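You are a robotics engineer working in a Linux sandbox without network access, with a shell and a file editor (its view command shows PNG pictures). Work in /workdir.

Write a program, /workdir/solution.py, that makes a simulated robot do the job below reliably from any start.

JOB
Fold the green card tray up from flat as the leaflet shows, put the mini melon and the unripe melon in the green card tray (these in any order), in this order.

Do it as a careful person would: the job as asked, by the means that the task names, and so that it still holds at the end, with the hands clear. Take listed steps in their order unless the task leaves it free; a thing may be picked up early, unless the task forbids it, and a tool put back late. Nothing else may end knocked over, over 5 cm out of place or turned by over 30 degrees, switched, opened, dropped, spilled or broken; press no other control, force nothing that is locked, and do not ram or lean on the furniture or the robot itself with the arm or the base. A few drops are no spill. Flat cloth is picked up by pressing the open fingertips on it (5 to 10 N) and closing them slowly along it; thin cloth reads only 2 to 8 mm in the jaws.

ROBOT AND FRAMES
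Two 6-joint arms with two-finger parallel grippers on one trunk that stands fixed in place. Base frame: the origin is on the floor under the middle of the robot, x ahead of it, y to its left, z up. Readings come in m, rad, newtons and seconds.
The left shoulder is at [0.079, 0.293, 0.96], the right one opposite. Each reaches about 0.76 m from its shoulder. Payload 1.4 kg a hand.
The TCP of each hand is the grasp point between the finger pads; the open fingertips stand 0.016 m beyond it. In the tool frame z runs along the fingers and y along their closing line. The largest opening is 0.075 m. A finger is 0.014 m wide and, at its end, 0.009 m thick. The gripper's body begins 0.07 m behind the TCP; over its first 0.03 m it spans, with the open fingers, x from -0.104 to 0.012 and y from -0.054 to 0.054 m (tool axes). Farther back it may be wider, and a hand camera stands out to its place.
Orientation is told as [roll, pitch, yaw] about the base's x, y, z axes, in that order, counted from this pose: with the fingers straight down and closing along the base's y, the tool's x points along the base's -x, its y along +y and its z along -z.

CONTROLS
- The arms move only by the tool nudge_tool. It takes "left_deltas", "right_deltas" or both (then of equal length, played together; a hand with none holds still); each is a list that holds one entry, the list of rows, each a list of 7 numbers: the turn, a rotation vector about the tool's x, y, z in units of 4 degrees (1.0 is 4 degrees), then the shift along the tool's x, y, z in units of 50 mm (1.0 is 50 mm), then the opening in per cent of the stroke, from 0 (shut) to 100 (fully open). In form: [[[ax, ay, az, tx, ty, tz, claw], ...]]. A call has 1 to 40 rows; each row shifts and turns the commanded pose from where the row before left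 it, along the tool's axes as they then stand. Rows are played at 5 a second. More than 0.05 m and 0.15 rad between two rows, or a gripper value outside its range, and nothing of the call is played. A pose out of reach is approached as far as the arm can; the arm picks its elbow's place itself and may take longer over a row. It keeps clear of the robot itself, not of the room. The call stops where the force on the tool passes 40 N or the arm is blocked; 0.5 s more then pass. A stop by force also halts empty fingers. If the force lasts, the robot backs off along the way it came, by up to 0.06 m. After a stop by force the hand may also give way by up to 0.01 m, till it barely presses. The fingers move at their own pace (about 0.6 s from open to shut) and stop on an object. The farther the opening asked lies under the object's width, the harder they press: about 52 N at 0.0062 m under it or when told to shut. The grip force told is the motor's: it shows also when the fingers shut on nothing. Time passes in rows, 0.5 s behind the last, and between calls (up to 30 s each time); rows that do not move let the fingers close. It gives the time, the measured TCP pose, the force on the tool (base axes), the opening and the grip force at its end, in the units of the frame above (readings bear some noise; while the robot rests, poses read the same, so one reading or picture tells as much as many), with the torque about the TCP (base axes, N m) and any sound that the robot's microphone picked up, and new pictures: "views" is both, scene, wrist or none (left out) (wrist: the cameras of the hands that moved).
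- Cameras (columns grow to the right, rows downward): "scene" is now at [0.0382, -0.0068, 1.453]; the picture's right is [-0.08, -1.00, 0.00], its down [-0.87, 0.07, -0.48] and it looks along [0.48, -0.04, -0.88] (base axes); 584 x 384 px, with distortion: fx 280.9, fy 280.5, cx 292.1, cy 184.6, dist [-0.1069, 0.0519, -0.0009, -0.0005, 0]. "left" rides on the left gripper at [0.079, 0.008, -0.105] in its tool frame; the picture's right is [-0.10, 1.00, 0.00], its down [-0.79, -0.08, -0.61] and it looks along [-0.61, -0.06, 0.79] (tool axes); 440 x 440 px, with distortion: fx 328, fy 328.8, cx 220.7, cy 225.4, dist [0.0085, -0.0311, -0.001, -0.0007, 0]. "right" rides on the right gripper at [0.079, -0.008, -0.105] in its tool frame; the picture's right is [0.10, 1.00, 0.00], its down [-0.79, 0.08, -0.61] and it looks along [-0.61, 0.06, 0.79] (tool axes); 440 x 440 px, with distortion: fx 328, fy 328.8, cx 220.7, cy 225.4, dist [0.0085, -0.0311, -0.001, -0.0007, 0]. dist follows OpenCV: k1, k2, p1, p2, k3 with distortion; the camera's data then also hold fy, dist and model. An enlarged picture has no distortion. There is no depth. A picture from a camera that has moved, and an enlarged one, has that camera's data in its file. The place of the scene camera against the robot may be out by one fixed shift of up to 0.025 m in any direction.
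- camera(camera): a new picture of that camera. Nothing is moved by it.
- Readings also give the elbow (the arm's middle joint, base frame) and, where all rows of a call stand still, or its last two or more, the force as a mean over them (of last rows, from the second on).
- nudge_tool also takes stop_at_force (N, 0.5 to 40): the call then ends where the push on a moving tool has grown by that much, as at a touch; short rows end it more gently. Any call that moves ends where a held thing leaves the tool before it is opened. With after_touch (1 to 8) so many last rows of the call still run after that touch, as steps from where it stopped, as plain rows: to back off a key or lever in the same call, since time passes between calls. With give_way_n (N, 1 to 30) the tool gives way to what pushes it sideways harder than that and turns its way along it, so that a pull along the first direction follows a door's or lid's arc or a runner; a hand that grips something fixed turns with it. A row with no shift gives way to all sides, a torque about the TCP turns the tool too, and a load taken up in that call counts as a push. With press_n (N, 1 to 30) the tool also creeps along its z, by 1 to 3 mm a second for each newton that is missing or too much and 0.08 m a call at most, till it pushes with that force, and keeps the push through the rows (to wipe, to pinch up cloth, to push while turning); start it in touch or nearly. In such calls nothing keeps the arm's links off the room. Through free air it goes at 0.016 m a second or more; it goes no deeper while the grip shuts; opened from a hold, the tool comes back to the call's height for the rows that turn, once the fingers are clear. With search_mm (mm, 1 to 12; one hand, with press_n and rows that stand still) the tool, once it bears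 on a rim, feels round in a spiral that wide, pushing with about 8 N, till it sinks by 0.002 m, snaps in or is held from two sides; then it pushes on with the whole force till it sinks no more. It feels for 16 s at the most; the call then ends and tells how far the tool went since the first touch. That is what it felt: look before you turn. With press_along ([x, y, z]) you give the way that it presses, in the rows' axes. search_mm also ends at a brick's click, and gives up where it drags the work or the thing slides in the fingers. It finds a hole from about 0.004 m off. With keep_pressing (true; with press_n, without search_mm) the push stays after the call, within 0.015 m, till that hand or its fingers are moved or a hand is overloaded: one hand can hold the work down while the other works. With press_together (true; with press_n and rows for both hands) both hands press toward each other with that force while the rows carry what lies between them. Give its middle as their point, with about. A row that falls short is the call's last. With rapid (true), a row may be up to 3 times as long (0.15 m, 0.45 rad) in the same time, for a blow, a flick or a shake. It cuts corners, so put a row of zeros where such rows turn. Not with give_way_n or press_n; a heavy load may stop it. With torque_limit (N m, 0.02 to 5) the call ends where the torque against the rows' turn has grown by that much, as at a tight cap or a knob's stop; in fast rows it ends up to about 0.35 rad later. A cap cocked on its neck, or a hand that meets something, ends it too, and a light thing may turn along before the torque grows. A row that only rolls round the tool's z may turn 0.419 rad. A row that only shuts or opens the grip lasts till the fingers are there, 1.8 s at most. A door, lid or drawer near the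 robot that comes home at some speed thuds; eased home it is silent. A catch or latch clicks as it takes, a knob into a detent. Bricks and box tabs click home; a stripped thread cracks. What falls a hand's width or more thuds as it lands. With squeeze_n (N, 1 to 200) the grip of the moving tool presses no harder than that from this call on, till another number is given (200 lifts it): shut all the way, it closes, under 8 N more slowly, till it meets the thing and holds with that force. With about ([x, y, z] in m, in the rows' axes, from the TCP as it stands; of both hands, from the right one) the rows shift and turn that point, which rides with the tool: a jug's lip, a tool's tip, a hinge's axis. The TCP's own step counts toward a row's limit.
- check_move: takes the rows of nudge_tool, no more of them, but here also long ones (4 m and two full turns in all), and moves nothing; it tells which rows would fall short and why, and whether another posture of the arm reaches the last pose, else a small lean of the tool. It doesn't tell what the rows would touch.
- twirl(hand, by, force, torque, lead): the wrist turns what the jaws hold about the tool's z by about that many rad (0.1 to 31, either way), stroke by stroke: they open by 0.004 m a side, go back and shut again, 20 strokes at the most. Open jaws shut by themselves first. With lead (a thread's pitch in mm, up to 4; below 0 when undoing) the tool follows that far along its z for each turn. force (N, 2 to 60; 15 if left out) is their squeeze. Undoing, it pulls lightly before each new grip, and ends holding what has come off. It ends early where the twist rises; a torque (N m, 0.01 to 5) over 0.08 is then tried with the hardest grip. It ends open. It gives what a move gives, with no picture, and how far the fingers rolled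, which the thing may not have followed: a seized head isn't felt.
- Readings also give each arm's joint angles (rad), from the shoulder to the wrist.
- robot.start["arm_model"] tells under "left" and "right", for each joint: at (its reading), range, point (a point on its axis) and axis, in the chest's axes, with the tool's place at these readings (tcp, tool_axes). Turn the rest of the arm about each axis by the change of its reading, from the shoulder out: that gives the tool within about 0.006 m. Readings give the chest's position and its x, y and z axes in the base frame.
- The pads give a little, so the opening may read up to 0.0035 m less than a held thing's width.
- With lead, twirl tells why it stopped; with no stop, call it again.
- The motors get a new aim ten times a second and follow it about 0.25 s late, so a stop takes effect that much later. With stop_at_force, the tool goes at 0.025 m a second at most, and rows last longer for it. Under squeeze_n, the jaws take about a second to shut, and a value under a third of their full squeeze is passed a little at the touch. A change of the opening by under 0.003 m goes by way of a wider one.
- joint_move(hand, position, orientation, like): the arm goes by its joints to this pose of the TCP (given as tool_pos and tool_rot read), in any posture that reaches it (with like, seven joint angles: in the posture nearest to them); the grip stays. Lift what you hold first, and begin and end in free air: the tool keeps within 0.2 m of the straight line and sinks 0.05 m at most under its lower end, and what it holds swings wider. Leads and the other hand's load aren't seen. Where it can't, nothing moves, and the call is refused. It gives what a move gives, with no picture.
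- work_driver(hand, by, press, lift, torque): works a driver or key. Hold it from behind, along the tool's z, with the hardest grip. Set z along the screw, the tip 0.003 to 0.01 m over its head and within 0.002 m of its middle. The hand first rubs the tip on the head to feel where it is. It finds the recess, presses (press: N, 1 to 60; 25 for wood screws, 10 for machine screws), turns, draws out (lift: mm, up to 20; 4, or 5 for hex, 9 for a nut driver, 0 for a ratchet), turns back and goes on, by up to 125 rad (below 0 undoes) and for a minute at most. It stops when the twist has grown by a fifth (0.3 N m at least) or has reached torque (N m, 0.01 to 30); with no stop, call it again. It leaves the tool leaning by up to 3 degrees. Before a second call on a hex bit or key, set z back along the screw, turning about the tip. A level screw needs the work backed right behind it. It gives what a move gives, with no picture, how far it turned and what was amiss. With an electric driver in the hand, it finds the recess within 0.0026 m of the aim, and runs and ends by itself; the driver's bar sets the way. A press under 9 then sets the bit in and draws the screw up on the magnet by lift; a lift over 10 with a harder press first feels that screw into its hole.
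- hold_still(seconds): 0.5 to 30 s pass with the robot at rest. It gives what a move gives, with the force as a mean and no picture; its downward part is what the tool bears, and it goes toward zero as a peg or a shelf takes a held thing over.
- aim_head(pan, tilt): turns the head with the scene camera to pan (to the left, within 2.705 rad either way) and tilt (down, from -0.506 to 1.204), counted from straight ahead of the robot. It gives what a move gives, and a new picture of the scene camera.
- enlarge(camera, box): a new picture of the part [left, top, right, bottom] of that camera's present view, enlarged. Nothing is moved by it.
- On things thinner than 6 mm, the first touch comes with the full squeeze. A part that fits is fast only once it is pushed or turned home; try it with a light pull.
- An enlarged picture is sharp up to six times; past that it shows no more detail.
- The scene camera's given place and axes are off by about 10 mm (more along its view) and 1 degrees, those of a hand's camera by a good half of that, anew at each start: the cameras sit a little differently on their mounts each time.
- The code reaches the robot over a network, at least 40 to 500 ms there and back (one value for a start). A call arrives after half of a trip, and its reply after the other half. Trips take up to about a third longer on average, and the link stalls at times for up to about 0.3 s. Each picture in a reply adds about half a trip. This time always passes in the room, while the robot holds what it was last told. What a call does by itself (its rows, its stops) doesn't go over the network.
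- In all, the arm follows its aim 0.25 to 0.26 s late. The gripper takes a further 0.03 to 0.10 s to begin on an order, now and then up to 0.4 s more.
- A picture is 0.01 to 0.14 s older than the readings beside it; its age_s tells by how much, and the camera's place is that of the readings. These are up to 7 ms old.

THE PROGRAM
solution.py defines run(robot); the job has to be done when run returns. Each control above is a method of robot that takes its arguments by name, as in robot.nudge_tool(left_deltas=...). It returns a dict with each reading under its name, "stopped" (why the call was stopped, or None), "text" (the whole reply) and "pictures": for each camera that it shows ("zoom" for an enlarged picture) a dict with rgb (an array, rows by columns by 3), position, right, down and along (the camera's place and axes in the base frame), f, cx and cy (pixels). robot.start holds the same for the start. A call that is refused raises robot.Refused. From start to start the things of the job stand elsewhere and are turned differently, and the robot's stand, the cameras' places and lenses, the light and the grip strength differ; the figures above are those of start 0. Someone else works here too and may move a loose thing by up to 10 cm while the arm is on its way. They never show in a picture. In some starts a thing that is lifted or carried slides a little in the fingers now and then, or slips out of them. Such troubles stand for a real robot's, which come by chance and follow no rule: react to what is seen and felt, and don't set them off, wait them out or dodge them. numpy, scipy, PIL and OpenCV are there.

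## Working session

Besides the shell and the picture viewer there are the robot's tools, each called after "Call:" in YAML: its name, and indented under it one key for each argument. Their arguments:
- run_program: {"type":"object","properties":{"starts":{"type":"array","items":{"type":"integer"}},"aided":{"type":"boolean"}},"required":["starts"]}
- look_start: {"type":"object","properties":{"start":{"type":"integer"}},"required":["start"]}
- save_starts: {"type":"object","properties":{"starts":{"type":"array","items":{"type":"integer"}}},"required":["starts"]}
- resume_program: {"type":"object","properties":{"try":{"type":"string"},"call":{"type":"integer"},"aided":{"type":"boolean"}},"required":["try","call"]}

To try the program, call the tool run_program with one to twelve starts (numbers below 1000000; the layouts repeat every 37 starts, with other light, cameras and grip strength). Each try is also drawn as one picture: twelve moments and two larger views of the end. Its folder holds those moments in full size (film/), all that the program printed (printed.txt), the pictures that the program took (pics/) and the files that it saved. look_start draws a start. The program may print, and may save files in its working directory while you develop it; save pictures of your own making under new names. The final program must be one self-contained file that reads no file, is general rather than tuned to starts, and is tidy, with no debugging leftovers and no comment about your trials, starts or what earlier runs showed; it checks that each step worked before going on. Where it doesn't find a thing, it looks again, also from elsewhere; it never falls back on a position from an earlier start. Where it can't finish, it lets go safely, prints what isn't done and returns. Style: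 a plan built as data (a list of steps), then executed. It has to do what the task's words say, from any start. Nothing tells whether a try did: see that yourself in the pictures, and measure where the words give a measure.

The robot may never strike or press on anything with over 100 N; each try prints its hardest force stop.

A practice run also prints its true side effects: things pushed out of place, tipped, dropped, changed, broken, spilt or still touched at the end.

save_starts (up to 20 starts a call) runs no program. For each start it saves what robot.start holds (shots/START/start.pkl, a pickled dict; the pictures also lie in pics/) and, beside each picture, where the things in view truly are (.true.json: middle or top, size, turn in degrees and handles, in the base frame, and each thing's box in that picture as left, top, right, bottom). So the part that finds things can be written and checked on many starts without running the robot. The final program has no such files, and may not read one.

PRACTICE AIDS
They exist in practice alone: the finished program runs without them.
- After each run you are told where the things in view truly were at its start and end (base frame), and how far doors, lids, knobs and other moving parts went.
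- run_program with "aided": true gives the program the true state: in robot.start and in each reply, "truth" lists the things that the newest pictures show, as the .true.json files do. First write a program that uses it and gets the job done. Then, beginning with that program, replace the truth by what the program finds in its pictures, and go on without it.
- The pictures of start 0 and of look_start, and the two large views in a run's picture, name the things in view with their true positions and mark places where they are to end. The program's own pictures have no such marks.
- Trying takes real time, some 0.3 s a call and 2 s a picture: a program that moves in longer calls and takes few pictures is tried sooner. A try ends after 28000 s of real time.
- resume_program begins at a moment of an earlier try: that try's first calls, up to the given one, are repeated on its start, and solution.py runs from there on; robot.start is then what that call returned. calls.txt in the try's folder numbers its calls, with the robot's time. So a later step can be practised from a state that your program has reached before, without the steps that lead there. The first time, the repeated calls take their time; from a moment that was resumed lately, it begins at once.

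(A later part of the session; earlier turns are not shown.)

```bash
cd /workdir && cat src/g_run.py dev.py mock.py
```

```text
# ------------------------------------------------------------------ the plan

@dataclass(eq=False)
class Step:
    """One step: its action, the test that it is done, and for a fold its stroke, its hold and the angles it should leave.

    A step that is not needed only tidies up for the next, and is passed over when its tries are spent.
    """
    name: str
    action: Callable
    done: Callable
    stroke: Callable = None
    hold: Callable = None
    result: dict = field(default_factory=dict)
    also_moves: tuple = ()
    hold_force: float = 18
    end: int = 0
    melon: str = ""
    tries: int = 4
    needed: bool = True

    def creases(self):
        return (*self.result, *self.also_moves)


WALL_NAMES, END_NAMES = {-1: "near", 1: "far"}, {-1: "left", 1: "right"}


def wall_steps(side, inland):
    wall, name = ("wall", side), f"the {WALL_NAMES[side]} long wall"

    def hold(tray, trays):
        return wall_hold(tray, side, trays)

    return (Step(f"lift {name}", Job.lift_edge, lambda job: job.tray.degrees(*wall) > 8, lambda tray: edge_lift(tray, wall, inland), hold, {wall: 18}, hold_force=24, tries=6),
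            Step(f"fold {name}", Job.fold_wall, lambda job: job.tray.degrees(*wall) > 72, lambda tray: wall_fold(tray, side), hold,
                 {wall: 86, ("ear", -1, side): -12, ("ear", 1, side): -12}, hold_force=24))


def end_steps(end, inland):
    """The steps that turn an end's ears in, and those that close the end over them."""
    outer, inner, name = ("outer", end), ("inner", end), f"the {END_NAMES[end]} end"
    walls, ears = [("wall", side) for side in SIDES], [("ear", end, side) for side in SIDES]

    def hold(tray, trays):
        return end_hold(tray, end, trays)

    def rolled(job):
        return job.tray.degrees(*outer) > 78 and job.tray.degrees(*inner) > 160

    def lifted(job):
        start, rising, *_ = job.tray.panels()[inner]
        return rolled(job) or (start + INNER * rising)[2] > TABLE + 0.01

    def ear_steps(side):
        ear, wall, ear_name = ("ear", end, side), ("wall", side), f"the {WALL_NAMES[side]} ear of {name}"
        turn_in = Step(f"turn in {ear_name}", Job.turn_ear, lambda job: rolled(job) or job.tray.degrees(*ear) > 70,
                       lambda tray: ear_turn(tray, end, side), hold, {ear: 87}, (wall,))
        return (turn_in,
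                replace(turn_in, name=f"square {ear_name}", done=lambda job: rolled(job) or job.tray.degrees(*ear) > 81, tries=2, needed=False),
                Step(f"straighten the {WALL_NAMES[side]} long wall", Job.nudge, lambda job: rolled(job) or job.tray.degrees(*wall) > 84,
                     lambda tray: wall_nudge(tray, side), hold, {wall: 86}, tries=2, needed=False))

    turn_in, square, straighten = zip(*map(ear_steps, SIDES))
    roll = Step(f"roll the inner wall of {name} over", Job.roll_flap, rolled, lambda tray: flap_roll(tray, end), hold,
                {outer: 90, inner: 180}, hold_force=15, end=end)
    return [turn_in[0], square[0], turn_in[1], square[1]], [
        *turn_in, *square, *straighten,
        Step(f"lift the flap of {name}", Job.lift_edge, lifted, lambda tray: edge_lift(tray, outer, inland), hold, {outer: 6, inner: 6}, hold_force=22, tries=6),
        Step(f"raise the outer wall of {name}", Job.raise_flap, lambda job: job.tray.degrees(*outer) > 24, lambda tray: flap_raise(tray, end),
             hold, {outer: 38, inner: 34}, (*walls, *ears)),
        roll, replace(roll, name=f"seat the tabs of {name}", done=lambda job: job.clicks[end] >= 2, tries=2, needed=False)]


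def melon_steps(name):
    return [Step(f"pick up the {name}", Job.pick_melon, lambda job: job.in_tray(name) or job.carries(name), melon=name, tries=6),
            Step(f"lay the {name} in the tray", Job.lay_melon, lambda job: job.in_tray(name), melon=name, tries=6)]


def make_plan(job):
    """The stages in the leaflet's order. Within a stage, the first step that is not done is the next."""
    (left_ears, close_left), (right_ears, close_right) = (end_steps(end, job.inland) for end in SIDES)
    nearest_first = sorted(MELONS, key=lambda name: length(job.melons[name].centre - ARM_BASE["right"]) if name in job.melons else np.inf)
    return [("raise the long walls", [*wall_steps(1, job.inland), *wall_steps(-1, job.inland)]),
            ("turn the ears in", left_ears + right_ears),
            ("close the right end", close_right),
            ("close the left end", close_left),
            ("put the melons in the tray", [step for name in nearest_first for step in melon_steps(name)])]


def do_stage(job, steps, later):
    """Works through a stage, and backs off, looks and tries again where a step goes wrong."""
    tries = Counter()
    while step := next((step for step in steps if not step.done(job) and (step.needed or tries[step] < step.tries)), None):
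        if tries[step] >= step.tries:
            raise StepFailed(f"could not {step.name}")
        tries[step] += 1
        try:
            if step.stroke:
                ahead = [fold for fold in steps + later * bool(job.handles()) if fold.stroke and fold.needed and not fold.done(job)]
                job.make_room(list(dict.fromkeys([step, *ahead])))
            job.begin(step)
            step.action(job, step)
        except Moved as trouble:
            job.note(f"MOVED {trouble}", "left")
            tries[step] -= 0.75
        except StepFailed as trouble:
            print(f"Trouble in trying to {step.name}: {trouble}")
            job.back_off()
            with suppress(StepFailed):
                job.look(ARMS, step.creases())


def run(robot):
    job = JOB(robot)
    job.survey()
    plan = make_plan(job)
    try:
        while plan:
            do_stage(job, plan[0][1], [step for _, steps in plan[1:] for step in steps])
            plan.pop(0)
    except StepFailed as trouble:
        print(f"Stopped: {trouble}. Not done: {'; '.join(title for title, _ in plan)}.")
    job.back_off()

import pickle, time
np.set_printoptions(precision=3, suppress=True, linewidth=170)
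_print = print
def print(*a):
    if __name__ == 'mock': return _print(*a)
    with open('trace.txt', 'a') as f: _print(*a, file=f)
def truth_of(reply): return {t['name'].replace('green card tray ', ''): t for t in reply.get('truth', [])}
def tray_from_truth(T, old=None):
    if 'green card tray' in T:
        t = T['green card tray']; y = np.radians(t['yaw'])
        if old is not None: y = old.yaw + (y - old.yaw + np.pi/2) % np.pi - np.pi/2
        else: y = y if np.sin(y) < 0 else y - np.pi
        tray = Tray(t['centre'][0], t['centre'][1], y)
    else: tray = Tray(old.x, old.y, old.yaw)
    if old is not None: tray.angles = dict(old.angles)
    tops = {}
    for n, t in T.items():
        if 'pivot' not in t: continue
        u, v, _ = tray.local(np.array(t['pivot'])); e, s, a = int(np.sign(u)), int(np.sign(v)), np.radians(t['now'])
        if 'ear' in n: tray.angles['ear', e, s] = a
        elif 'outer' in n: tray.angles['outer', e] = a
        elif 'top' in n or 'inner' in n: tops.setdefault(e, []).append(a)
        else: tray.angles['wall', s] = a
        if 'top' in n: TOPS[e] = f'(t{t["now"]:.0f})'
    for e, a in tops.items(): tray.angles['inner', e] = 2*np.mean(a)
    return tray
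def leaflet_from_truth(t):
    y = np.radians(t['yaw']); back = heading(y + np.pi/2); c = np.array([*t['centre'][:2], TABLE])
    if back @ c < 0: back = -back
    return Leaflet(c - back*0.0965, back)
def fmt(tray):
    A = {k: int(round(np.degrees(a))) for k, a in tray.angles.items()}
    return (f"({tray.x:.3f},{tray.y:.3f},{np.degrees(tray.yaw):.0f}) W{A['wall',-1]},{A['wall',1]} " +
            ' '.join(f"[{e:+d} E{A['ear',e,-1]},{A['ear',e,1]} O{A['outer',e]} I{A['inner',e]}{TOPS.get(e,'')}]" for e in SIDES if any(abs(a) > 1 for k, a in A.items() if k[0] != 'wall' and k[1] == e)))
TOPS = {}
CALLS = [0]; PICS = [0]; TRUE = {'tray': None, 'things': {}}; OVERRIDE = True
def keep(*item):
    if __name__ != 'mock':
        with open('log.pkl', 'ab') as f: pickle.dump(item, f)
_call = Rig.call
def call(self, control, **k):
    CALLS[0] += 1
    t0 = self.reply['clock']; r = _call(self, control, **k)
    rows = max([len(v[0]) for n, v in k.items() if n.endswith('_deltas')], default=0)
    if rows and not r['stopped'] and r['clock'] - t0 < rows*.2 + .45: print(f"   SHORT call {CALLS[0]} {r['clock']-t0:.1f}s for {rows} rows")
    picture = None
    if control in ('camera', 'enlarge'):
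        PICS[0] += 1; picture = dict(next(iter(r['pictures'].values())) if control == 'x' else r['pictures']['zoom' if control == 'enlarge' else k['camera']])
        picture['rgb'] = cv2.imencode('.png', picture['rgb'])[1].tobytes()
        if T := truth_of(r):
            TRUE['things'].update(T)
            if TRUE['tray'] or 'green card tray' in T: TRUE['tray'] = tray_from_truth(T, TRUE['tray'])
    keep('call', CALLS[0], control, k, {n: v for n, v in r.items() if n not in ('pictures', 'arm_model', 'text') and (picture or n != 'truth')}, picture)
    if r['heard']: print('   HEARD', r['heard'])
    if r['stopped']: print(f'   STOP #{CALLS[0]}', r['stopped'][:90])
    return r
Rig.call = call
def off(a, b):
    d = np.degrees(a.numbers() - b.numbers()); names = ['W-', 'W+', 'E--', 'E-+', 'E+-', 'E++', 'O-', 'O+', 'I-', 'I+']
    return f"{a.distance_to(b)*1e3:.0f}mm " + ' '.join(f'{n}{x:+.0f}' for n, x in zip(names, d[3:]) if abs(x) > (8 if n[0] == 'I' else 3.5))
class DevEyes(Eyes):
    def scene(self, around=None):
        self.taken.append(Eyes.scene(self, around)); return self.taken[-1]
    def hand(self, arm):
        self.taken.append(Eyes.hand(self, arm)); return self.taken[-1]
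    def calibrate(self, hands):
        seen = Eyes.calibrate(self, hands); true = TRUE['tray']
        print('survey', fmt(seen.tray), f'share {seen.share:.2f}', true and off(seen.tray, true), 'scene', (seen.errors[0]*1e3).round(), 'mounts', {a[0]: len(m) for a, m in self.mounts.items()})
        keep('calibrate', CALLS[0], self.scene_error)
        return seen
    def sight(self, tray, arms, creases, search):
        self.taken = []; first = CALLS[0] + 1; t0 = time.process_time()
        seen = Eyes.sight(self, tray, arms, creases, search); true = TRUE['tray']
        keep('sight', first, CALLS[0], tray.numbers(), arms, creases, search, self.scene_error, self.mounts, seen.tray.numbers(), seen.errors, seen.share, true and true.numbers())
        self.remark = f"s{seen.share:.2f}{'W' * (len(self.taken) > len(arms) + 1)} e{(seen.errors[1, :3]*1e3).round()}"
        if true:
            self.remark += ' off ' + off(seen.tray, true)
            if OVERRIDE:
                views = [replace(self.taken[-1], doubt=np.full(6, .01)), *self.taken[:len(arms)]]
                errors = np.vstack([np.zeros(6), first_errors(true, views[1:], (.04, .04, .12))])
                _, errors, _ = refine(true, np.r_[1e-5, 1e-5, 1e-5, np.full(10, .01)], views, errors, (.016, .011, .007, .005, .003))
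                self.remark += f" true e{(errors[1, :3]*1e3).round()}"
                seen = Sighting(Tray.of(true.numbers()), errors, 1.0)
        return seen
class DevJob(Job):
    def __init__(self, robot):
        Job.__init__(self, robot); self.eyes = DevEyes(self.rig); self.eyes.taken = []
        keep('start', {**{k: v for k, v in robot.start.items() if k != 'pictures'}}, self.eyes.casts)
        if T := truth_of(robot.start): TRUE['things'].update(T); TRUE['tray'] = tray_from_truth(T) if 'green card tray' in T else None
    def survey(self):
        Job.survey(self); T = TRUE['things']
        print('leaflet', self.leaflet.foot[:2], round(np.degrees(np.arctan2(*self.leaflet.back[1::-1]))), 'leaflet' in T and (leaflet_from_truth(T['leaflet']).foot - self.leaflet.foot)[:2])
        if OVERRIDE and 'leaflet' in T: self.leaflet = leaflet_from_truth(T['leaflet'])
    def note_melons(self, views):
        seen = Job.note_melons(self, views); T = TRUE['things']; keep('melons', CALLS[0], len(views), {n: (self.melons[n].centre, self.melons[n].yaw) for n in seen})
        print('   melons', *(f"{n[0]} {self.melons[n].centre}" + (f" off {((self.melons[n].centre - T[n]['centre'])*1e3).round()} {(np.degrees(self.melons[n].yaw) - T[n]['yaw'] + 90) % 180 - 90:.0f}" if n in T else '') for n in sorted(seen)))
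        return seen
    def begin(self, step): print(f"== #{CALLS[0]} {self.rig.reply['clock']:.0f}s {step.name}")
    def look(self, arms, creases=(), search=False):
        try: return Job.look(self, arms, creases, search)
        finally: print(f"   {'SEE' if creases or search else 'aim'} {arms[0][0]}", fmt(self.tray) if creases or search else '', getattr(self.eyes, 'remark', ''))
    def drag(self, goal):
        print(f'== #{CALLS[0]} drag to', fmt(goal)[:19]); Job.drag(self, goal)
    def note(self, tag, arm):
        rig, tray = self.rig, self.tray
        f = np.array(rig.reply[arm + '_wrist_force']); p = rig.pose(arm)
        s = f"   {tag} {arm[0]} {(tray.local(p.tip)*1e3).round()} F{np.array([f@tray.way(1,0), f@tray.way(0,1), f[2]]).round()} w{p.opening*1e3:.0f}"
        if TRUE['tray'] and __name__ != 'mock' and tag.split()[0] in ('pushed', 'pinched', 'lifted', 'pressed'): rig.call('camera', camera=arm); s += ' ' + fmt(TRUE['tray'])
        print(s)
    def get_set(self, step):
        p = Job.get_set(self, step); T = self.tray; R = p.R
        print(f"   hold {(T.local(self.rig.pose(self.holder).tip)[:2]*1e3).round()} posture {p.arm[0]} at {(T.local(p.path[0].point + p.shift)*1e3).round()} z({R[:,2]@T.way(1,0):.2f},{R[:,2]@T.way(0,1):.2f}) x{np.degrees(np.arctan2(R[:,0]@T.way(0,1),R[:,0]@T.way(1,0))):.0f}")
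        return p
    def plan_grasp(self, name, arms, like=None):
        p = Job.plan_grasp(self, name, arms, like); m = self.melons[name]
        print(f"   grasp {p.arm[0]} short {p.path[-1].short*1e3:.0f} tilt {np.degrees(np.arccos(-p.R[2,2])):.0f} slope {np.degrees(np.arcsin(abs(p.R[2,1]))):.0f} skew {np.degrees(np.arcsin(abs(p.R[:,1]@heading(m.yaw)))):.0f}")
        return p
JOB = DevJob
"""Kinematic smoke test: python3 mock.py START [-v].  Strokes are assumed to work, the eyes are faked (-e: real eyes on the start pictures)."""
import os; os.environ['OMP_NUM_THREADS']=os.environ['OPENBLAS_NUM_THREADS']='1'
import sys, json, pickle, time, io, contextlib, numpy as np
G = {'__name__': 'mock'}; import types; sys.modules['mock'] = types.ModuleType('mock'); exec(compile(open('/workdir/solution.py').read(), 'solution.py', 'exec'), G); globals().update({k: v for k, v in G.items() if not k.startswith('__') and k != 'print'})
class Refused(Exception): pass
class Robot:
    Refused = Refused
    def __init__(s, N):
        s.start = pickle.load(open(f'/workdir/shots/{N}/start.pkl', 'rb')); s.clock = 0; s.calls = 0; s.N = N; s.least = 0; s.heard = ''
        s.things = {t['name'].replace('green card tray ', ''): t for c in ('scene', 'left', 'right') for t in json.load(open(f'/workdir/shots/{N}/pics/000_{c}.true.json'))['things']}
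        s.P = {a: Pose(np.array(s.start[a+'_tool_pos']), Rotation.from_euler('xyz', s.start[a+'_tool_rot']).as_matrix() @ TOOL_DOWN, .075) for a in ARMS}
    def reply(s, stopped=None, **k):
        s.calls += 1; r = dict(stopped=stopped, text='', clock=s.clock, heard=s.heard, **k); s.heard = ''
        for a, P in s.P.items():
            P = P.shifted(UP * max(0, TABLE - P.tip[2]))
            q = joints_for(a, P)
            if joint_room(q) < -0.03:
                far = 0
                while np.isnan(q).any(): P = P.shifted(-.002 * unit(P.p - ARM_BASE[a])); q = joints_for(a, P); far += 2
                print('   MOCK out of range', a, far or q.round(2))
            r.update({a+'_tool_pos': list(P.p), a+'_tool_rot': list(Rotation.from_matrix(P.R @ TOOL_DOWN).as_euler('xyz')), a+'_gripper_width': max(P.opening, s.least),
                      a+'_joint angles': list(np.insert(q, 2, 0)), a+'_wrist_force': [0, 0, 3000 * max(0, TABLE - s.P[a].tip[2]) + 9 * (s.least > 0 and P.p[2] < TABLE + .036)], a+'_finger_force': 0})
        return r
    def nudge_tool(s, squeeze_n=None, **k):
        s.clock += .7
        if squeeze_n: s.least = .053 * (squeeze_n == MELON_SQUEEZE)
        for a in ARMS:
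            for row in k.get(a+'_deltas', [[]])[0]:
                row = np.array(row); P = s.P[a]; s.clock += .2
                assert len(k[a+'_deltas'][0]) <= 40 and length(row[3:6]) <= 1 and length(row[:3])*np.radians(4) <= .15 and np.isfinite(row).all(), row
                s.P[a] = P = Pose(P.p + P.R @ row[3:6]*.05, P.R @ turn(row[:3]*np.radians(4)), row[6]*.00075)
        return s.reply()
    def joint_move(s, hand, position, **k): s.clock += 1; s.P[hand] = Pose(np.array(position), s.P[hand].R, s.P[hand].opening); return s.reply()
    def hold_still(s, seconds): s.clock += seconds; return s.reply()
    def camera(s, camera): return s.reply(pictures={camera: s.start['pictures'][camera]})
    def enlarge(s, camera, box): return s.reply(pictures={'zoom': s.start['pictures'][camera]})
class MockJob(DevJob):
    def __init__(s, robot):
        DevJob.__init__(s, robot); T = robot.things; e = s.eyes
        s.true = {k: Melon(np.array(T[k]['centre']), np.radians(T[k]['yaw'])) for k in MELONS}
        if '-e' in sys.argv: return
        e.hand = e.scene = lambda *a: e.whole_scene
        e.calibrate = lambda hands: Sighting(tray_from_truth(T), np.zeros((7, 6)), 1)
        e.sight = lambda tray, *a: Sighting(tray, np.zeros((3, 6)), 1)
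        G['find_leaflet'] = lambda *a: (Leaflet(*pickle.load(open('/workdir/leaf.pkl', 'rb'))[robot.N % 37]), 200)
        G['find_melons'] = lambda *a: {k: (m, 1) for k, m in s.true.items() if not (s.held and s.held.name == k)}
    def note(s, tag, arm):
        if tag == 'pressed': s.rig.clicks += 2
        if tag.startswith('laid'): s.true[s.held.name] = Melon(s.rig.pose(arm).p + s.rig.pose(arm).R[:, 2] * s.held.short + UP * .014, np.arctan2(*s.rig.pose(arm).R[1::-1, 0]))
        DevJob.note(s, tag, arm)
    def get_set(s, step):
        stroke = step.stroke(s.tray); s.costs.append(plan_hold(step.hold(s.tray, stroke.trays), stroke, s.obstacles())[0]); return DevJob.get_set(s, step)
    costs = []
G['JOB'] = MockJob; G['pushing'] = lambda arm, pose, force: pose
def one(N):
    R = Robot(N); out = io.StringIO(); t0 = time.process_time(); MockJob.costs = []
    with contextlib.redirect_stdout(out):
        try: G['run'](R)
        except Exception: import traceback; print('Trouble', traceback.format_exc()[-700:].replace('\n', '\nTrouble '))
    text = out.getvalue(); t = tray_from_truth(R.things)
    if '-v' not in sys.argv: text = ' ; '.join(dict.fromkeys(l.replace('Trouble in trying to', '!')[:150].split('drag ')[-1] for l in text.split('\n') if any(w in l for w in ('Trouble', 'Stopped', 'MOCK', 'drag'))))
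    return f"{N} {fmt(t)[:18]} {R.clock:.0f}s cpu {time.process_time()-t0:.0f} costs {' '.join(f'{c:.0f}' for c in MockJob.costs)} {text}"
if __name__ == '__main__':
    from multiprocessing import Pool
    Ns = [int(a) for a in sys.argv[1:] if a[0] != '-'] or range(37)
    for line in Pool(2).imap(one, Ns): print(line, flush=True)
```

```bash
cd /workdir && cat src/e_see.py
```

```text
# ------------------------------------------------------------------ seeing

GREEN, WARM = 0.11, 0.2  # log colour ratios, against grey, from which a pixel is card or else table and cut edge
MELONS = ("mini melon", "unripe melon")
MELON_HEIGHT = TABLE + 0.031
CUT_EDGES = {"wall": (1,), "ear": (0, 1, 2, 3), "outer": (0, 2), "strip": (0, 2), "inner": (0, 1, 2)}
CREASE_RANGES = {"wall": (0, 110), "ear": (-36, 120), "outer": (0, 96), "inner": (-6, 182)}


def colour_ratios(rgb):
    """Per pixel, in logarithms: green over red, red over blue, and brightness."""
    red, green, blue = np.moveaxis(np.log(cv2.GaussianBlur(rgb.astype(np.float32), (0, 0), 0.8) + 6), -1, 0)
    return np.dstack([green - red, red - blue, green])


def colour_cast(picture):
    """The ratios of grey in a camera: the robot, which is in every picture, is the least warm of what is not green."""
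    ratios = colour_ratios(picture["rgb"]).reshape(-1, 3)
    ratios = ratios[ratios[:, 0] < 0]
    return np.median(ratios[ratios[:, 1] < np.percentile(ratios[:, 1], 25)], 0) * np.float32([1, 1, 0])


@dataclass
class View:
    """A picture without distortion and its camera, which may be off by a shift and a turn about the pivot."""
    ratios: np.ndarray
    f: float
    centre: np.ndarray
    position: np.ndarray
    R: np.ndarray
    pivot: np.ndarray
    doubt: np.ndarray

    @classmethod
    def of(cls, picture, cast, doubt):
        rgb, f, centre = picture["rgb"], picture["f"], np.array([picture["cx"], picture["cy"]])
        lens = np.array([[f, 0, centre[0]], [0, picture.get("fy", f), centre[1]], [0, 0, 1]])
        plain = np.array([[f, 0, centre[0]], [0, f, centre[1]], [0, 0, 1]])
        ratios = cv2.undistort(colour_ratios(rgb) - cast, lens, np.array(picture.get("dist", np.zeros(5)), float), None, plain)
        position, R = np.array(picture["position"]), np.column_stack([picture[way] for way in ("right", "down", "along")])
        return cls(ratios, f, centre, position, Rotation.from_matrix(R).as_matrix(), position, np.repeat(doubt, 3))

    def moved(self, error):
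        spin, pivot = turn(error[3:]), self.pivot + error[:3]
        return replace(self, position=pivot + spin @ (self.position - self.pivot), R=spin @ self.R, pivot=pivot)

    def project(self, points):
        """Pixels of points, and the pixels that a metre spans there."""
        local = (points - self.position) @ self.R
        scale = self.f / np.maximum(local[..., 2], 1e-3)
        return self.centre + local[..., :2] * each(scale), scale

    def rays(self, pixels):
        return np.concatenate([(pixels - self.centre) / self.f, np.ones_like(pixels[..., :1])], -1) @ self.R.T

    def at_height(self, pixels, height):
        rays = self.rays(pixels)
        return self.position + rays * each((height - self.position[2]) / rays[..., 2])

    def sample(self, pixels, image=None):
        """Values at a table of pixels; zero, which is grey, outside the picture."""
        return cv2.remap(self.ratios if image is None else image, np.clip(pixels, -9, 9999).astype(np.float32), None, cv2.INTER_LINEAR)

    def covered(self, balls):
        """The part of the picture that these balls fill."""
        mask, ahead = np.zeros(self.ratios.shape[:2], np.uint8), (balls[:, :3] - self.position) @ self.R[:, 2] > balls[:, 3] + 0.02
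        for pixel, scale, radius in zip(*self.project(balls[ahead, :3]), balls[ahead, 3]):
            cv2.circle(mask, pixel.astype(int).tolist(), int(radius * scale) + 2, 1, -1)
        return mask > 0

    def card_map(self):
        """1 where the picture shows green card, -1 where it shows the table, 0 where something else hides them."""
        greenness, warmth = self.ratios[..., 0], self.ratios[..., 1]
        return np.float32((greenness > 2 * GREEN) & (warmth < WARM)) - ((greenness < 0) & (warmth > WARM))


class Card:
    """The panels as prisms, each in its own axes, and points along the rims of their faces."""
    names = list(Tray(0, 0, 0).panels())

    def __init__(self):
        planes, cut, rims = [], [], []
        for index, (name, (*_, outline)) in enumerate(Tray(0, 0, 0).panels().items()):
            sides = list(zip(outline, np.roll(outline, -1, 0)))
            normals = [unit(np.array([b[1] - a[1], a[0] - b[0], 0])) for a, b in sides]
            planes.append([[*n, n[:2] @ a] for n, (a, _) in zip(normals, sides)] + [[0, 0, s, CARD / 2] for s in (1, -1, 1)][:7 - len(sides)])
            cut.append([k in CUT_EDGES.get(name[0], ()) for k in range(7)])
            for (a, b), s in product(sides, SIDES):
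                count = int(np.ceil(length(b - a) / 0.006))
                rims += [[index, *a + (b - a) * (k + 0.5) / count, s * CARD / 2, *unit(b - a), 0] for k in range(count)]
        self.planes, self.cut, rims = np.array(planes), np.array(cut), np.array(rims)
        self.panel, self.point, self.tangent = rims[:, 0].astype(int), rims[:, 1:4], rims[:, 4:]

    @staticmethod
    def frames(tray):
        hinge, rising, along = (np.array(column) for column in list(zip(*tray.panels().values()))[:3])
        return hinge, np.stack([rising, along, np.cross(rising, along)], -1)

    def place(self, frames, chosen):
        hinge, R = (values[self.panel[chosen]] for values in frames)
        return hinge + (R @ each(self.point[chosen]))[..., 0], (R @ each(self.tangent[chosen]))[..., 0]

    def cast(self, frames, origin, rays):
        """For each ray the panel that it meets first (else -1), and whether it meets green there."""
        hinge, R = frames
        normals = self.planes[..., :3] @ np.swapaxes(R, 1, 2)
        slope = (rays @ normals.reshape(-1, 3).T).reshape(len(rays), -1, 7) + 1e-12
        reach = (self.planes[..., 3] + dot(normals, (hinge - origin)[:, None])) / slope
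        entering = np.where(slope < 0, reach, 0)
        enter, leave = entering.max(-1), np.where(slope > 0, reach, np.inf).min(-1)
        first, ray = np.where(enter < leave, enter, np.inf).argmin(1), np.arange(len(rays))
        met = (enter < leave)[ray, first]
        return np.where(met, first, -1), met & ~self.cut[first, entering[ray, first].argmax(-1)]

    def borders(self, tray, view, panels=None):
        """The rim points at which the view should show green give way to table or cut edge: (index, pixel, normal, scale)."""
        frames = self.frames(tray)
        chosen = np.flatnonzero(np.isin(self.panel, [self.names.index(name) for name in panels or self.names]))
        points, tangents = self.place(frames, chosen)
        pixels, scale = view.project(points)
        along = view.project(points + tangents * 0.001)[0] - pixels
        normals = unit(along[:, ::-1] * [1, -1] + 1e-9)
        shown = (pixels > 3).all(1) & (pixels < np.array(view.ratios.shape[1::-1]) - 3).all(1) & (length(along) > 0.0003 * scale)
        chosen, pixels, normals, scale = (values[shown] for values in (chosen, pixels, normals, scale))
        if not len(chosen):
            return chosen, pixels, normals, scale
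        probe, own = normals * each(np.maximum(0.0014 * scale, 2.0)), self.panel[chosen]
        (behind, green_behind), (ahead, green_ahead) = (self.cast(frames, view.position, view.rays(pixels + s * probe)) for s in SIDES)
        facing = dot(frames[1][own, :, 2], view.position - frames[0][own]) * self.point[chosen, 2] > 0
        border = (green_behind != green_ahead) & ((behind == own) | (ahead == own)) & (facing | (np.where(green_behind, behind, ahead) != own))
        return tuple(values[border] for values in (chosen, pixels, normals * each(np.where(green_behind, 1, -1)), scale))


MODEL = Card()


def border_offsets(view, pixels, normals, scale, reach):
    """How far out from each point the picture's nearest such border lies (else infinite), and whether the spot is hidden."""
    if not len(pixels):
        return np.zeros(0), np.zeros(0, bool)
    count = int(reach * np.median(scale)) + 5
    offsets = np.arange(-count, count + 1)
    greenness, warmth, _ = np.moveaxis(view.sample(pixels[:, None] + each(offsets) * normals[:, None]), -1, 0)
    card, brown = (greenness > 1.5 * GREEN) & (warmth < 1.5 * WARM), (greenness < GREEN) & (warmth > WARM)
    before, after = greenness[:, 3:-4] - GREEN, greenness[:, 4:-3] - GREEN
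    found = (before > 0) & (after <= 0) & (card[:, :-7] | card[:, 2:-5]) & (brown[:, 7:] | brown[:, 5:-2])
    where = np.where(found, offsets[3:-4] + before / np.maximum(before - after, 1e-6), np.inf) / each(scale)
    hidden = ~(card | brown)[:, [count - 4, count + 4]].all(1)
    return where[np.arange(len(where)), np.abs(where).argmin(1)], hidden


def agreement(tray, views, panels=None, tolerance=0.002):
    """The length of border, in points, that the views bear out, and that they should."""
    borne, due = 0.0, 0.0
    for view in views:
        offsets, hidden = border_offsets(view, *MODEL.borders(tray, view, panels)[1:], 3 * tolerance)
        fits = np.exp(-0.5 * (offsets / tolerance) ** 2)
        borne, due = borne + fits.sum(), due + np.maximum(fits, ~hidden).sum()
    return borne, due


def merit(tray, views, panels=None, tolerance=0.002):
    borne, due = agreement(tray, views, panels, tolerance)
    return borne - 0.4 * due


def refine(tray, doubt, views, errors, reaches):
    """Fits the tray's place and creases and the cameras' errors to the borders; doubt tells how far each may be off."""
    prior = np.concatenate([tray.numbers(), np.zeros(6 * len(views))])
    doubt = np.concatenate([doubt, *(view.doubt for view in views)])
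    x, size = np.concatenate([tray.numbers(), *errors]), len(tray.numbers())

    def state(x):
        return Tray.of(x[:size]), [view.moved(error) for view, error in zip(views, x[size:].reshape(-1, 6))]

    def misfits(x, matches):
        tray, views = state(x)
        frames = MODEL.frames(tray)
        return np.concatenate([dot(view.project(MODEL.place(frames, chosen)[0])[0] - target, normals)
                               for view, (chosen, target, normals) in zip(views, matches)])

    for reach in reaches:
        now, matches = state(x), []
        for view in now[1]:
            chosen, pixels, normals, scale = MODEL.borders(now[0], view)
            offsets, _ = border_offsets(view, pixels, normals, scale, reach)
            chosen, pixels, normals, scale, offsets = (v[np.isfinite(offsets)] for v in (chosen, pixels, normals, scale, offsets))
            matches.append((chosen, pixels + normals * each(offsets * scale), normals / each(scale)))
        misfit = misfits(x, matches)
        slopes = np.column_stack([(misfits(x + 1e-5 * way, matches) - misfit) / 1e-5 for way in np.eye(len(x))])
        step = np.zeros(len(x))
        for _ in range(4):
            weight = 1 / (1 + ((misfit + slopes @ step) / (reach / 4)) ** 2) ** 2 / max(reach / 2, 0.0015) ** 2
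            knowledge = slopes.T @ (slopes * each(weight)) + np.diag(doubt ** -2.0)
            step = np.linalg.solve(knowledge, (prior - x) / doubt ** 2 - slopes.T @ (weight * misfit))
        x = x + step
    return Tray.of(x[:size]), x[size:].reshape(-1, 6), np.sqrt(np.diag(np.linalg.inv(knowledge)))


FINGER_POINT = np.array([0.006, 0.001, 0.015])  # the point of a finger as its camera sees it, from the middle of its pad's plane


def mount_error(views, pose):
    """How far a hand's camera sits from its given place, in tool axes, told by its open fingertips: these are
    dark and grey in all of its views. The pose is that of the last view."""
    greenness, warmth, brightness = np.moveaxis(np.max([view.ratios for view in views], 0), -1, 0)
    tips = pose.p + np.array([(FINGER_POINT + [0, pose.opening / 2, 0]) * [1, s, 1] for s in SIDES]) @ pose.R.T
    view, seen = views[-1], []
    for column, row in view.project(tips)[0].round().astype(int):
        window = np.s_[row - 45:row + 80, column - 45:column + 45]
        dark = (greenness[window] < 2 * GREEN) & (warmth[window] < 1.5 * WARM) & (brightness[window] < np.percentile(brightness[window][-15:], 25) + 0.5)
        _, labels = cv2.connectedComponents(cv2.morphologyEx(np.uint8(dark), cv2.MORPH_OPEN, np.ones((3, 3))))
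        finger = labels == np.bincount(labels[-1], labels[-1] > 0).argmax()
        top = finger.any(1).argmax()
        if not (0 < top < 90 and 7 < finger[top + 12].sum() < 24):
            return np.zeros(3)
        seen.append([column - 45 + np.nonzero(finger[top:top + 3])[1].mean(), row - 45 + top - 0.5])
    rays = unit(view.rays(np.array(seen)))
    across = np.eye(3) - rays[:, :, None] * rays[:, None, :]
    position = np.linalg.solve(across.sum(0), (across @ each(tips)).sum(0))[:, 0]
    return (position - view.position) @ pose.R


def best_placing(points, weights, maps, guess, spread):
    """Where on the table (x, y, yaw) a set of weighted points gathers most from the (view, map) pairs, and how much."""
    best, step = np.array(guess, float), np.array([0.02, 0.02, 0.12])
    for counts in (np.ceil(spread / step), (3, 3, 3), (3, 3, 3)):
        xs, ys, yaws = (middle + size * np.arange(-count, count + 1) for middle, size, count in zip(best, step, counts))
        shifts = np.array([(x, y, TABLE) for x, y in product(xs, ys)])
        scores = np.array([sum(view.sample(view.project(shifts[:, None] + points @ turn(UP * yaw).T)[0], image) @ weights
                               for view, image in maps) for yaw in yaws])
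        yaw, shift = np.unravel_index(scores.argmax(), scores.shape)
        best, step = np.array([*shifts[shift, :2], yaws[yaw]]), step / 3
    return best, scores.max()


def locate_tray(tray, views, spread):
    """The tray's rough place, from its green against the table all round it."""
    frames = Card.frames(Tray(0, 0, 0, tray.angles))
    grid = np.array([(u, v, TABLE) for u in np.arange(-0.3, 0.31, 0.02) for v in np.arange(-0.18, 0.19, 0.02)])
    covered = MODEL.cast(frames, UP * 100, grid - UP * 100)[0] >= 0
    far = length(grid[:, None] - grid[covered]).min(1)
    points, weights = grid[far < 0.045] - UP * TABLE, np.where(covered, 1.0, -0.6)[far < 0.045]
    place, _ = best_placing(points, weights, [(view, view.card_map()) for view in views], (tray.x, tray.y, tray.yaw), spread)
    return Tray(*place, tray.angles)


def first_errors(tray, views, spread):
    """For each view, the level shift and turn of its camera that bring the tray roughly to where the picture shows it."""
    errors = []
    for view in views:
        shown = locate_tray(tray, [view], spread)
        spin = UP * (tray.yaw - shown.yaw)
        errors.append([*tray.at(0, 0) + turn(spin) @ (view.pivot - shown.at(0, 0)) - view.pivot, *spin])
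    return np.array(errors)


def scan_crease(tray, crease, views):
    """The angle of a crease that the views bear out best; where they tell nothing, it stays."""
    kind, end = crease[:2]
    panels = {"wall": [crease, ("ear", -1, end), ("ear", 1, end)], "ear": [crease]}.get(kind, [("outer", end), ("strip", end), ("inner", end)])
    angles = np.append(np.radians(np.arange(*CREASE_RANGES[kind], 4)), tray.angles[crease])
    merits = [merit(tray.folded({crease: angle}), views, panels, 0.003) - 3 * abs(angle - angles[-1]) for angle in angles]
    return tray.folded({crease: angles[np.argmax(merits)]})


@dataclass
class Sighting:
    """The tray, the errors of the views that it was fitted to, and the share of its borders that they bear out."""
    tray: Tray
    errors: np.ndarray
    share: float


def fit_tray(tray, creases, views, errors):
    """Fits the tray to the views; the creases named may be anywhere in their range."""
    doubt = np.array([0.015, 0.015, 0.08] + [0.2 if crease in creases else 0.03 for crease in CREASES])
    tray, errors, _ = refine(tray, doubt, views, errors, (0.016, 0.011, 0.007, 0.005))
    for crease in creases:
        tray = scan_crease(tray, crease, [view.moved(error) for view, error in zip(views, errors)])
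    tray, errors, _ = refine(tray, doubt, views, errors, (0.006, 0.004, 0.003))
    borne, due = agreement(tray, [view.moved(error) for view, error in zip(views, errors)])
    return Sighting(tray, errors, borne / max(due, 40))


def find_leaflet(views, robot):
    """The leaflet: paper and green drawings, with neither just beside or below them."""
    grid = np.array(list(product(np.arange(-0.255, 0.26, 0.03), np.arange(-0.045, 0.33, 0.03))))
    inside = (np.abs(grid[:, 0]) < 0.21) & (grid[:, 1] > 0)
    points = np.column_stack([np.where(grid[:, 1] > 0, 0.588, 1) * grid[:, 1], grid[:, 0], 0.809 * np.maximum(grid[:, 1], 0)])
    maps = []
    for view in views:
        greenness, warmth, brightness = np.moveaxis(view.ratios, -1, 0)
        table = (greenness < 0) & (warmth > 1.5 * WARM)
        paper = (warmth < WARM / 2) & (brightness > np.median(brightness[table]) - 0.1)
        drawn = cv2.dilate(np.uint8((greenness > GREEN) & (cv2.blur(np.float32(paper), (31, 31)) > 0.15)), np.ones((5, 5))) > 0
        maps.append((view, np.float32(np.where(drawn, 1.5, 0.5 * paper * ~view.covered(robot) - table))))
    (x, y, yaw), score = best_placing(points, np.where(inside, 1.0, -1.0), maps, (0.55, 0.1, 0), (0.35, 0.55, 1.6))
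    return Leaflet(np.array([x, y, TABLE]), heading(yaw)), score


def find_melons(view, robot):
    """The melons that a view shows, by name, each with the share of its outline that is seen."""
    greenness, warmth, _ = np.moveaxis(view.ratios, -1, 0)
    fruit = cv2.morphologyEx(np.float32(greenness + warmth > 0.75), cv2.MORPH_OPEN, np.ones((3, 3)))
    size = 2 * int(0.15 * np.sqrt(fruit.sum())) + 1
    green = cv2.blur((greenness + 0.08) * fruit, (size, size)) > 0
    blind = np.pad(view.covered(robot)[6:-6, 6:-6], 6, constant_values=True)
    found = {}
    for name, kind, glow in zip(MELONS, (~green, green), (0.0, -1.2)):
        outlines, _ = cv2.findContours(np.uint8(kind & (fruit > 0)), cv2.RETR_EXTERNAL, cv2.CHAIN_APPROX_NONE)
        hidden = blind | (cv2.dilate(fruit * ~kind, np.ones((5, 5))) > 0)
        rims = [outline[~hidden[outline[:, 0, 1], outline[:, 0, 0]], 0] for outline in sorted(outlines, key=cv2.contourArea)[-3:]]
        sights = [fit_melon(view, rim, glow) for rim in rims if len(rim) > 16]
        if sights := [(melon, share) for melon, share in sights if share > 0.45 and (np.abs(melon.centre - [0.55, 0, MELON_HEIGHT]) < [0.5, 0.7, 0.045]).all()]:
            found[name] = max(sights, key=lambda sight: sight[1] * view.project(sight[0].centre)[1])
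    return found


def fit_melon(view, rim, glow):
    """The lying melon whose outline runs through the rim's pixels; by its colour it looks about glow pixels larger than it is."""
    middle, radius = cv2.minEnclosingCircle(np.float32(rim))
    distance = 0.034 * view.f / radius
    rays = unit(view.rays(rim[::len(rim) // 100 + 1].astype(float)))
    height_doubt = 0.004 + view.doubt[0] + view.doubt[3] * distance

    def misfits(x):
        balls = Melon(x[:3], x[3]).balls(9)
        return (length(np.cross(balls[:, :3] - view.position, rays[:, None])) - balls[:, 3]).min(1) * view.f / distance - x[4]

    def costs(x):
        noise = 0.5 + 0.001 * view.f / distance
        robust = np.arctan(misfits(x) / noise) * np.sqrt(40 / len(rays))
        return [*robust, (x[2] - MELON_HEIGHT) / height_doubt, (x[4] - glow) / 0.6]

    centre = view.position + unit(view.rays(np.array(middle))) * distance
    best = min((least_squares(costs, [*centre, yaw, glow], x_scale=[0.01, 0.01, 0.01, 0.5, 1], max_nfev=30) for yaw in (0, 1, 2)),
               key=lambda fit: fit.cost)
    scale = view.project(best.x[:3])[1]
    return Melon(best.x[:3], best.x[3]), (np.abs(misfits(best.x)) < 1 + 0.002 * scale).mean() * min(len(rim) / (6 * MELON_WIDE * scale), 1)


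class Eyes:
    """The cameras, and what has been learnt of their errors."""

    def __init__(self, rig):
        self.rig, pictures = rig, rig.robot.start["pictures"]
        self.casts = {camera: colour_cast(picture) for camera, picture in pictures.items()}
        self.mounts = dict.fromkeys(ARMS, np.zeros(3))
        self.whole_scene = View.of(pictures["scene"], self.casts["scene"], (0.02, 0.02))
        self.scene_error, self.scene_doubt = np.zeros(6), (0.02, 0.02)

    def scene(self, around=None):
        """The scene camera's view, enlarged round some points if they are given."""
        if around is None:
            picture = self.rig.call("camera", camera="scene")["pictures"]["scene"]
        else:
            pixels, scale = self.whole_scene.moved(self.scene_error).project(around)
            margin, size = 0.04 * scale.max(), np.array(self.whole_scene.ratios.shape[1::-1])
            box = [*np.clip(pixels.min(0) - margin, 0, size - 60), *np.clip(pixels.max(0) + margin, 60, size)]
            picture = self.rig.call("enlarge", camera="scene", box=[int(side) for side in box])["pictures"]["zoom"]
        return View.of(picture, self.casts["scene"], self.scene_doubt).moved(self.scene_error)

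    def hand(self, arm):
        """A hand's view, whose errors count about the TCP."""
        view = View.of(self.rig.call("camera", camera=arm)["pictures"][arm], self.casts[arm], (0.007, 0.06))
        pose = self.rig.pose(arm)
        return replace(view, position=view.position + pose.R @ self.mounts[arm], pivot=pose.p)

    def learn_mount(self, arm, views, poses):
        """Learns how a hand's camera sits from its first views, taken with open jaws at these poses; gives them, set right."""
        self.mounts[arm] = mount_error(views, poses[-1])
        return [replace(view, position=view.position + pose.R @ self.mounts[arm]) for view, pose in zip(views, poses)]

    def calibrate(self, hands):
        """Finds the flat tray, and learns from the hands' views of it how far the scene camera is off."""
        whole = self.scene()
        tray = locate_tray(HANDY_PLACE, [whole, *hands], (0.3, 0.4, np.pi / 2))
        views = [self.scene(tray.corners()), *hands]
        seen = fit_tray(tray, (), views, first_errors(tray, views, (0.06, 0.06, 0.12)))
        self.scene_error, self.scene_doubt = self.scene_error + seen.errors[0], (0.001, 0.002)
        return seen

    def sight(self, tray, arms, creases, search):
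        """Looks at the tray with the scene camera and these hands; if it isn't there, or if told so, all round that place."""
        hands, sightings = [self.hand(arm) for arm in arms], []
        for wide in (True,) if search else (False, True):
            guess = locate_tray(tray, [self.scene(), *hands], (0.14, 0.14, 0.7)) if wide else tray
            errors = np.vstack([np.zeros(6), *first_errors(guess, hands, (0.04, 0.04, 0.12))])
            sightings.append(fit_tray(guess, creases, [self.scene(guess.corners()), *hands], errors))
            if sightings[-1].share > 0.6:
                break
        return max(sightings, key=lambda seen: seen.share)
```

```bash
cd /workdir && cat t6.py tr.py; diff old/c7/d_plan.py src/d_plan.py | sed -n 1,200p | tail -70
```

```text
import os; os.environ['OMP_NUM_THREADS']=os.environ['OPENBLAS_NUM_THREADS']='1'
from vlib import *
inl=lambda p:1.
lift,fold=wall_steps(-1,inl); liftf,foldf=wall_steps(1,inl)
def cost(step,tray):
    s=step.stroke(tray); return plan_hold(step.hold(tray,s.trays),s,[])[0]
def st(x,y,yaw,**k): return Tray(x,y,np.radians(yaw))
t0=time.time()
print('liftF foldF(nearflat) foldF(nearup) N liftN(flat) liftN(up) foldN(low) foldN(up)')
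for yaw in (-30,-50,-70,-90):
  for x in (.34,.40,.46):
    o=f'{yaw} {x}: '
    for y in (0.03,.11,.19):
        T=st(x,y,yaw); up={('wall',1):np.radians(86),('ear',-1,1):-.2,('ear',1,1):-.2}; un={('wall',-1):np.radians(86),('ear',-1,-1):-.2,('ear',1,-1):-.2}
        o+=f" | {cost(liftf,T):.1f} {cost(foldf,T.folded({('wall',1):.3})):.1f} {cost(foldf,T.folded({**un,('wall',1):.3})):.1f} N {cost(lift,T):.1f} {cost(lift,T.folded(up)):.1f} {cost(fold,T.folded({('wall',1):.3,('wall',-1):.33})):.1f} {cost(fold,T.folded({**up,('wall',-1):.33})):.1f}"
    print(o,f'{time.time()-t0:.0f}s')
"""tr.py RUN STARTS [from-regex [to-regex]] : one line per step"""
import sys,re
run=sys.argv[1]
for s in sys.argv[2].split(','):
    t=open(f'/workdir/runs/{run}_start{s}/trace.txt').read()
    t=re.sub(r'\[-1 E[^]]* O-?[01] I-?[012](\(t-?[01]\))?\](?= ?\[\+1 E[^]]* O\d\d)','',t); t=re.sub(r' O-?[01] I-?[012](\(t-?[012]\))?','',t)
    t=re.sub(r'\. +',' ',t); t=t.replace('.]',']'); t=re.sub(r'\[ +','[',t); t=re.sub(r'(w\d+) \(0\.[0-9,.-]*\)',r'\1',t); t=re.sub(r' +',' ',t)
    if '-v' not in sys.argv: t=re.sub(r's\d\.\d\dW? e\[[^]]*\] off [^\n]*?true ','',t)
    t=re.sub(r'stopped in row (\d+) \((\w)\w+ hand\): the force on the tool passed its limit at (\d+) N[^\n]*',r'row\1 \2 \3N',t)
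    t=re.sub(r'Trouble in trying to [^:]*:','!!',t); t=t.replace(' the ',' ').replace(' long wall',' W').replace('posture ','').replace('0.','.')
    steps=[re.sub(r'\n ?','; ',x.strip()) for x in t.split('== ')]
    a=[x for x in sys.argv[3:] if x!='-v']; on=not a
    print('---',s)
    for x in steps:
        if a and re.search(a[0],x): on=True
        if len(a)>1 and on and re.search(a[1],x): break
        if on: print(x[:520])
>     """For a flap that has been rolled before: the jaws come down astride it, the outer finger stands it up,
>     and the inner one draws the free edge down by friction."""
>     outward, hinge = tray.way(end, 0), tray.at(end * HALF_LENGTH, 0)
>     first_outer, first_inner = tray.angles["outer", end], tray.angles["inner", end]
> 
>     def extent(outer, inner):
>         """How far outward the top of the outer wall and the free edge are, and how high that edge."""
>         start, rising, _, _ = tray.folded({("outer", end): outer, ("inner", end): inner}).panels()["inner", end]
>         edge = start + rising * INNER - hinge
>         return OUTER * np.cos(outer) + CARD / 2, edge @ outward - CARD / 2, edge[2]
257a261,262
>     def jaws(outside, inside, height):
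>         return Grip(hinge + outward * (outside + inside) / 2 + UP * (height + FINGERTIP[2]), opening=outside - inside)
259,263c264,281
< def top_press(tray, end):
<     """A press on top of a rolled end wall sends its tabs home."""
<     path = [Waypoint(tray.at(end * (HALF_LENGTH - 0.004), 0, OUTER + 0.005), force=-UP * force) for force in (0, 6, 12, 18, 18)]
<     return Stroke(path, tray.way(end, 0), NO_SHIFT, both_ways((0, 0), (0.1, 0.5)), both_ways((0, 0), (0.17, 0.3)),
<                   [(roll, 0.3 * (roll % 180 == 0)) for roll in range(0, 360, 90)], [])
---
>     top, edge, _ = extent(first_outer, first_inner)
>     opening, edge_height = min(top - edge + 0.028, FULL_OPENING), extent(np.pi / 2, first_inner)[2]
>     heights = [np.clip(edge_height - 0.013, 0.024, OUTER * np.sin(outer) - 0.009) for outer in (first_outer, np.pi / 2)]
>     path = [jaws((top + edge + opening) / 2, (top + edge - opening) / 2, heights[0])]
>     for outer, height in np.linspace((first_outer, heights[0]), (np.radians(92), heights[1]), 6)[1:]:
>         path.append(jaws(top := extent(outer, first_inner)[0], top - opening, height))
>     for inner in np.arange(first_inner, np.radians(ROLLED - 8), 0.09):
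>         top, edge, height = extent(np.pi / 2, inner)
>         path += [jaws(top, edge + 0.005, max(height - edge_height + heights[1], 0.012))] * (1 + 2 * (inner == first_inner))
>     return path + [jaws(CARD / 2, -0.028, 0.024)] * 2
> 
> 
> def flap_roll(tray, end):
>     afresh = tray.degrees("inner", end) < ROLLED_BEFORE
>     return Stroke((roll_path if afresh else straddle_path)(tray, end), tray.way(end, 0), NO_SHIFT,
>                   both_ways((0, 0), (0.1 if afresh else 0.06, 0.6)), both_ways((0, 0), (0.17, 0.1), (0.34, 0.5)),
>                   [(90, 0), (270, 0)], [tray.folded({("outer", end): np.pi / 2, ("inner", end): np.pi})],
>                   (("outer", end), ("strip", end), ("inner", end), ("ear", end, -1), ("ear", end, 1)))
276c294
<                   both_ways((0, 0), (0.25, 0.1), (0.5, 0.4)), [(roll, 0) for roll in range(0, 360, 12)], [], toll=toll)
---
>                   both_ways((0, 0), (0.25, 0.1), (0.5, 0.4)), [(roll, 0) for roll in range(0, 360, 12)], [], toll=toll, slack=0.0005)
283c301
<     return Stroke(path, heading(melon.yaw), [(np.zeros(3), cost)], leans, both_ways((0, 0), (0.2, 0.3)), [(0, 0)], [tray], margin=0.008)
---
>     return Stroke(path, heading(melon.yaw), [(np.zeros(3), cost)], leans, both_ways((0, 0), (0.2, 0.3)), [(0, 0)], [tray], margin=0.008, slack=0.008)
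351,355c369,374
<         above = np.stack([joints_for(arm, poses[i].shifted(UP * 0.04 - self.keys[i].lead * 0.015)) for i in (0, -1)], 1)
<         room = joint_room(np.hstack([q, aims, above])).min(1)
<         openings = np.stack([pose.opening for pose in poses], 1)
<         R, shift, cost, q, aims, openings, room = (values[room > 0.03] for values in (R, shift, cost, q, aims, openings, room))
<         balls = arm_balls(arm, q, openings)
---
>         above = np.stack([joints_for(arm, poses[i].shifted(UP * up - self.keys[i].lead * 0.015)) for i, up in ((-1, 0.04), (0, 0.04), (0, 0.085))], 1)
>         above[:, 2] = np.where(np.isnan(above[:, 2]).any(1)[:, None], above[:, 1], above[:, 2])
>         room = joint_room(np.hstack([q, aims, above[:, :2]])).min(1)
>         openings = np.stack([pose.opening for pose in poses + poses[:1] * 2], 1)
>         R, shift, cost, q, aims, openings, room = (values[room > 0.03] for values in (R, shift, cost, q, np.hstack([aims, above[:, 1:]]), openings, room))
>         balls = arm_balls(arm, q, openings[:, :-2])
360a380
>         cost += np.interp(spare_reach(q).min(1) / stroke.slack, [0.15, 0.6, 1.3], [3, 0.8, 0])
364,365d383
<         centres, radii = self.balls[..., :3], self.balls[..., 3:]
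<         self.terms = np.concatenate([self.balls, each(dot(centres, centres)) - radii ** 2, radii ** 0], -1).astype(np.float32)
373,387c391,404
<     def nearer_than(self, gap, balls, chosen):
<         """Which of the chosen postures come nearer than this to the balls; (distance^2 - radii^2) as one product."""
<         centres, radii = balls[:, :3], balls[:, 3:] + gap
<         terms = np.hstack([-2 * centres, -2 * radii, radii ** 0, each(dot(centres, centres)) - radii ** 2]).astype(np.float32)
<         near = terms @ self.terms[chosen].reshape(-1, 6).T
```

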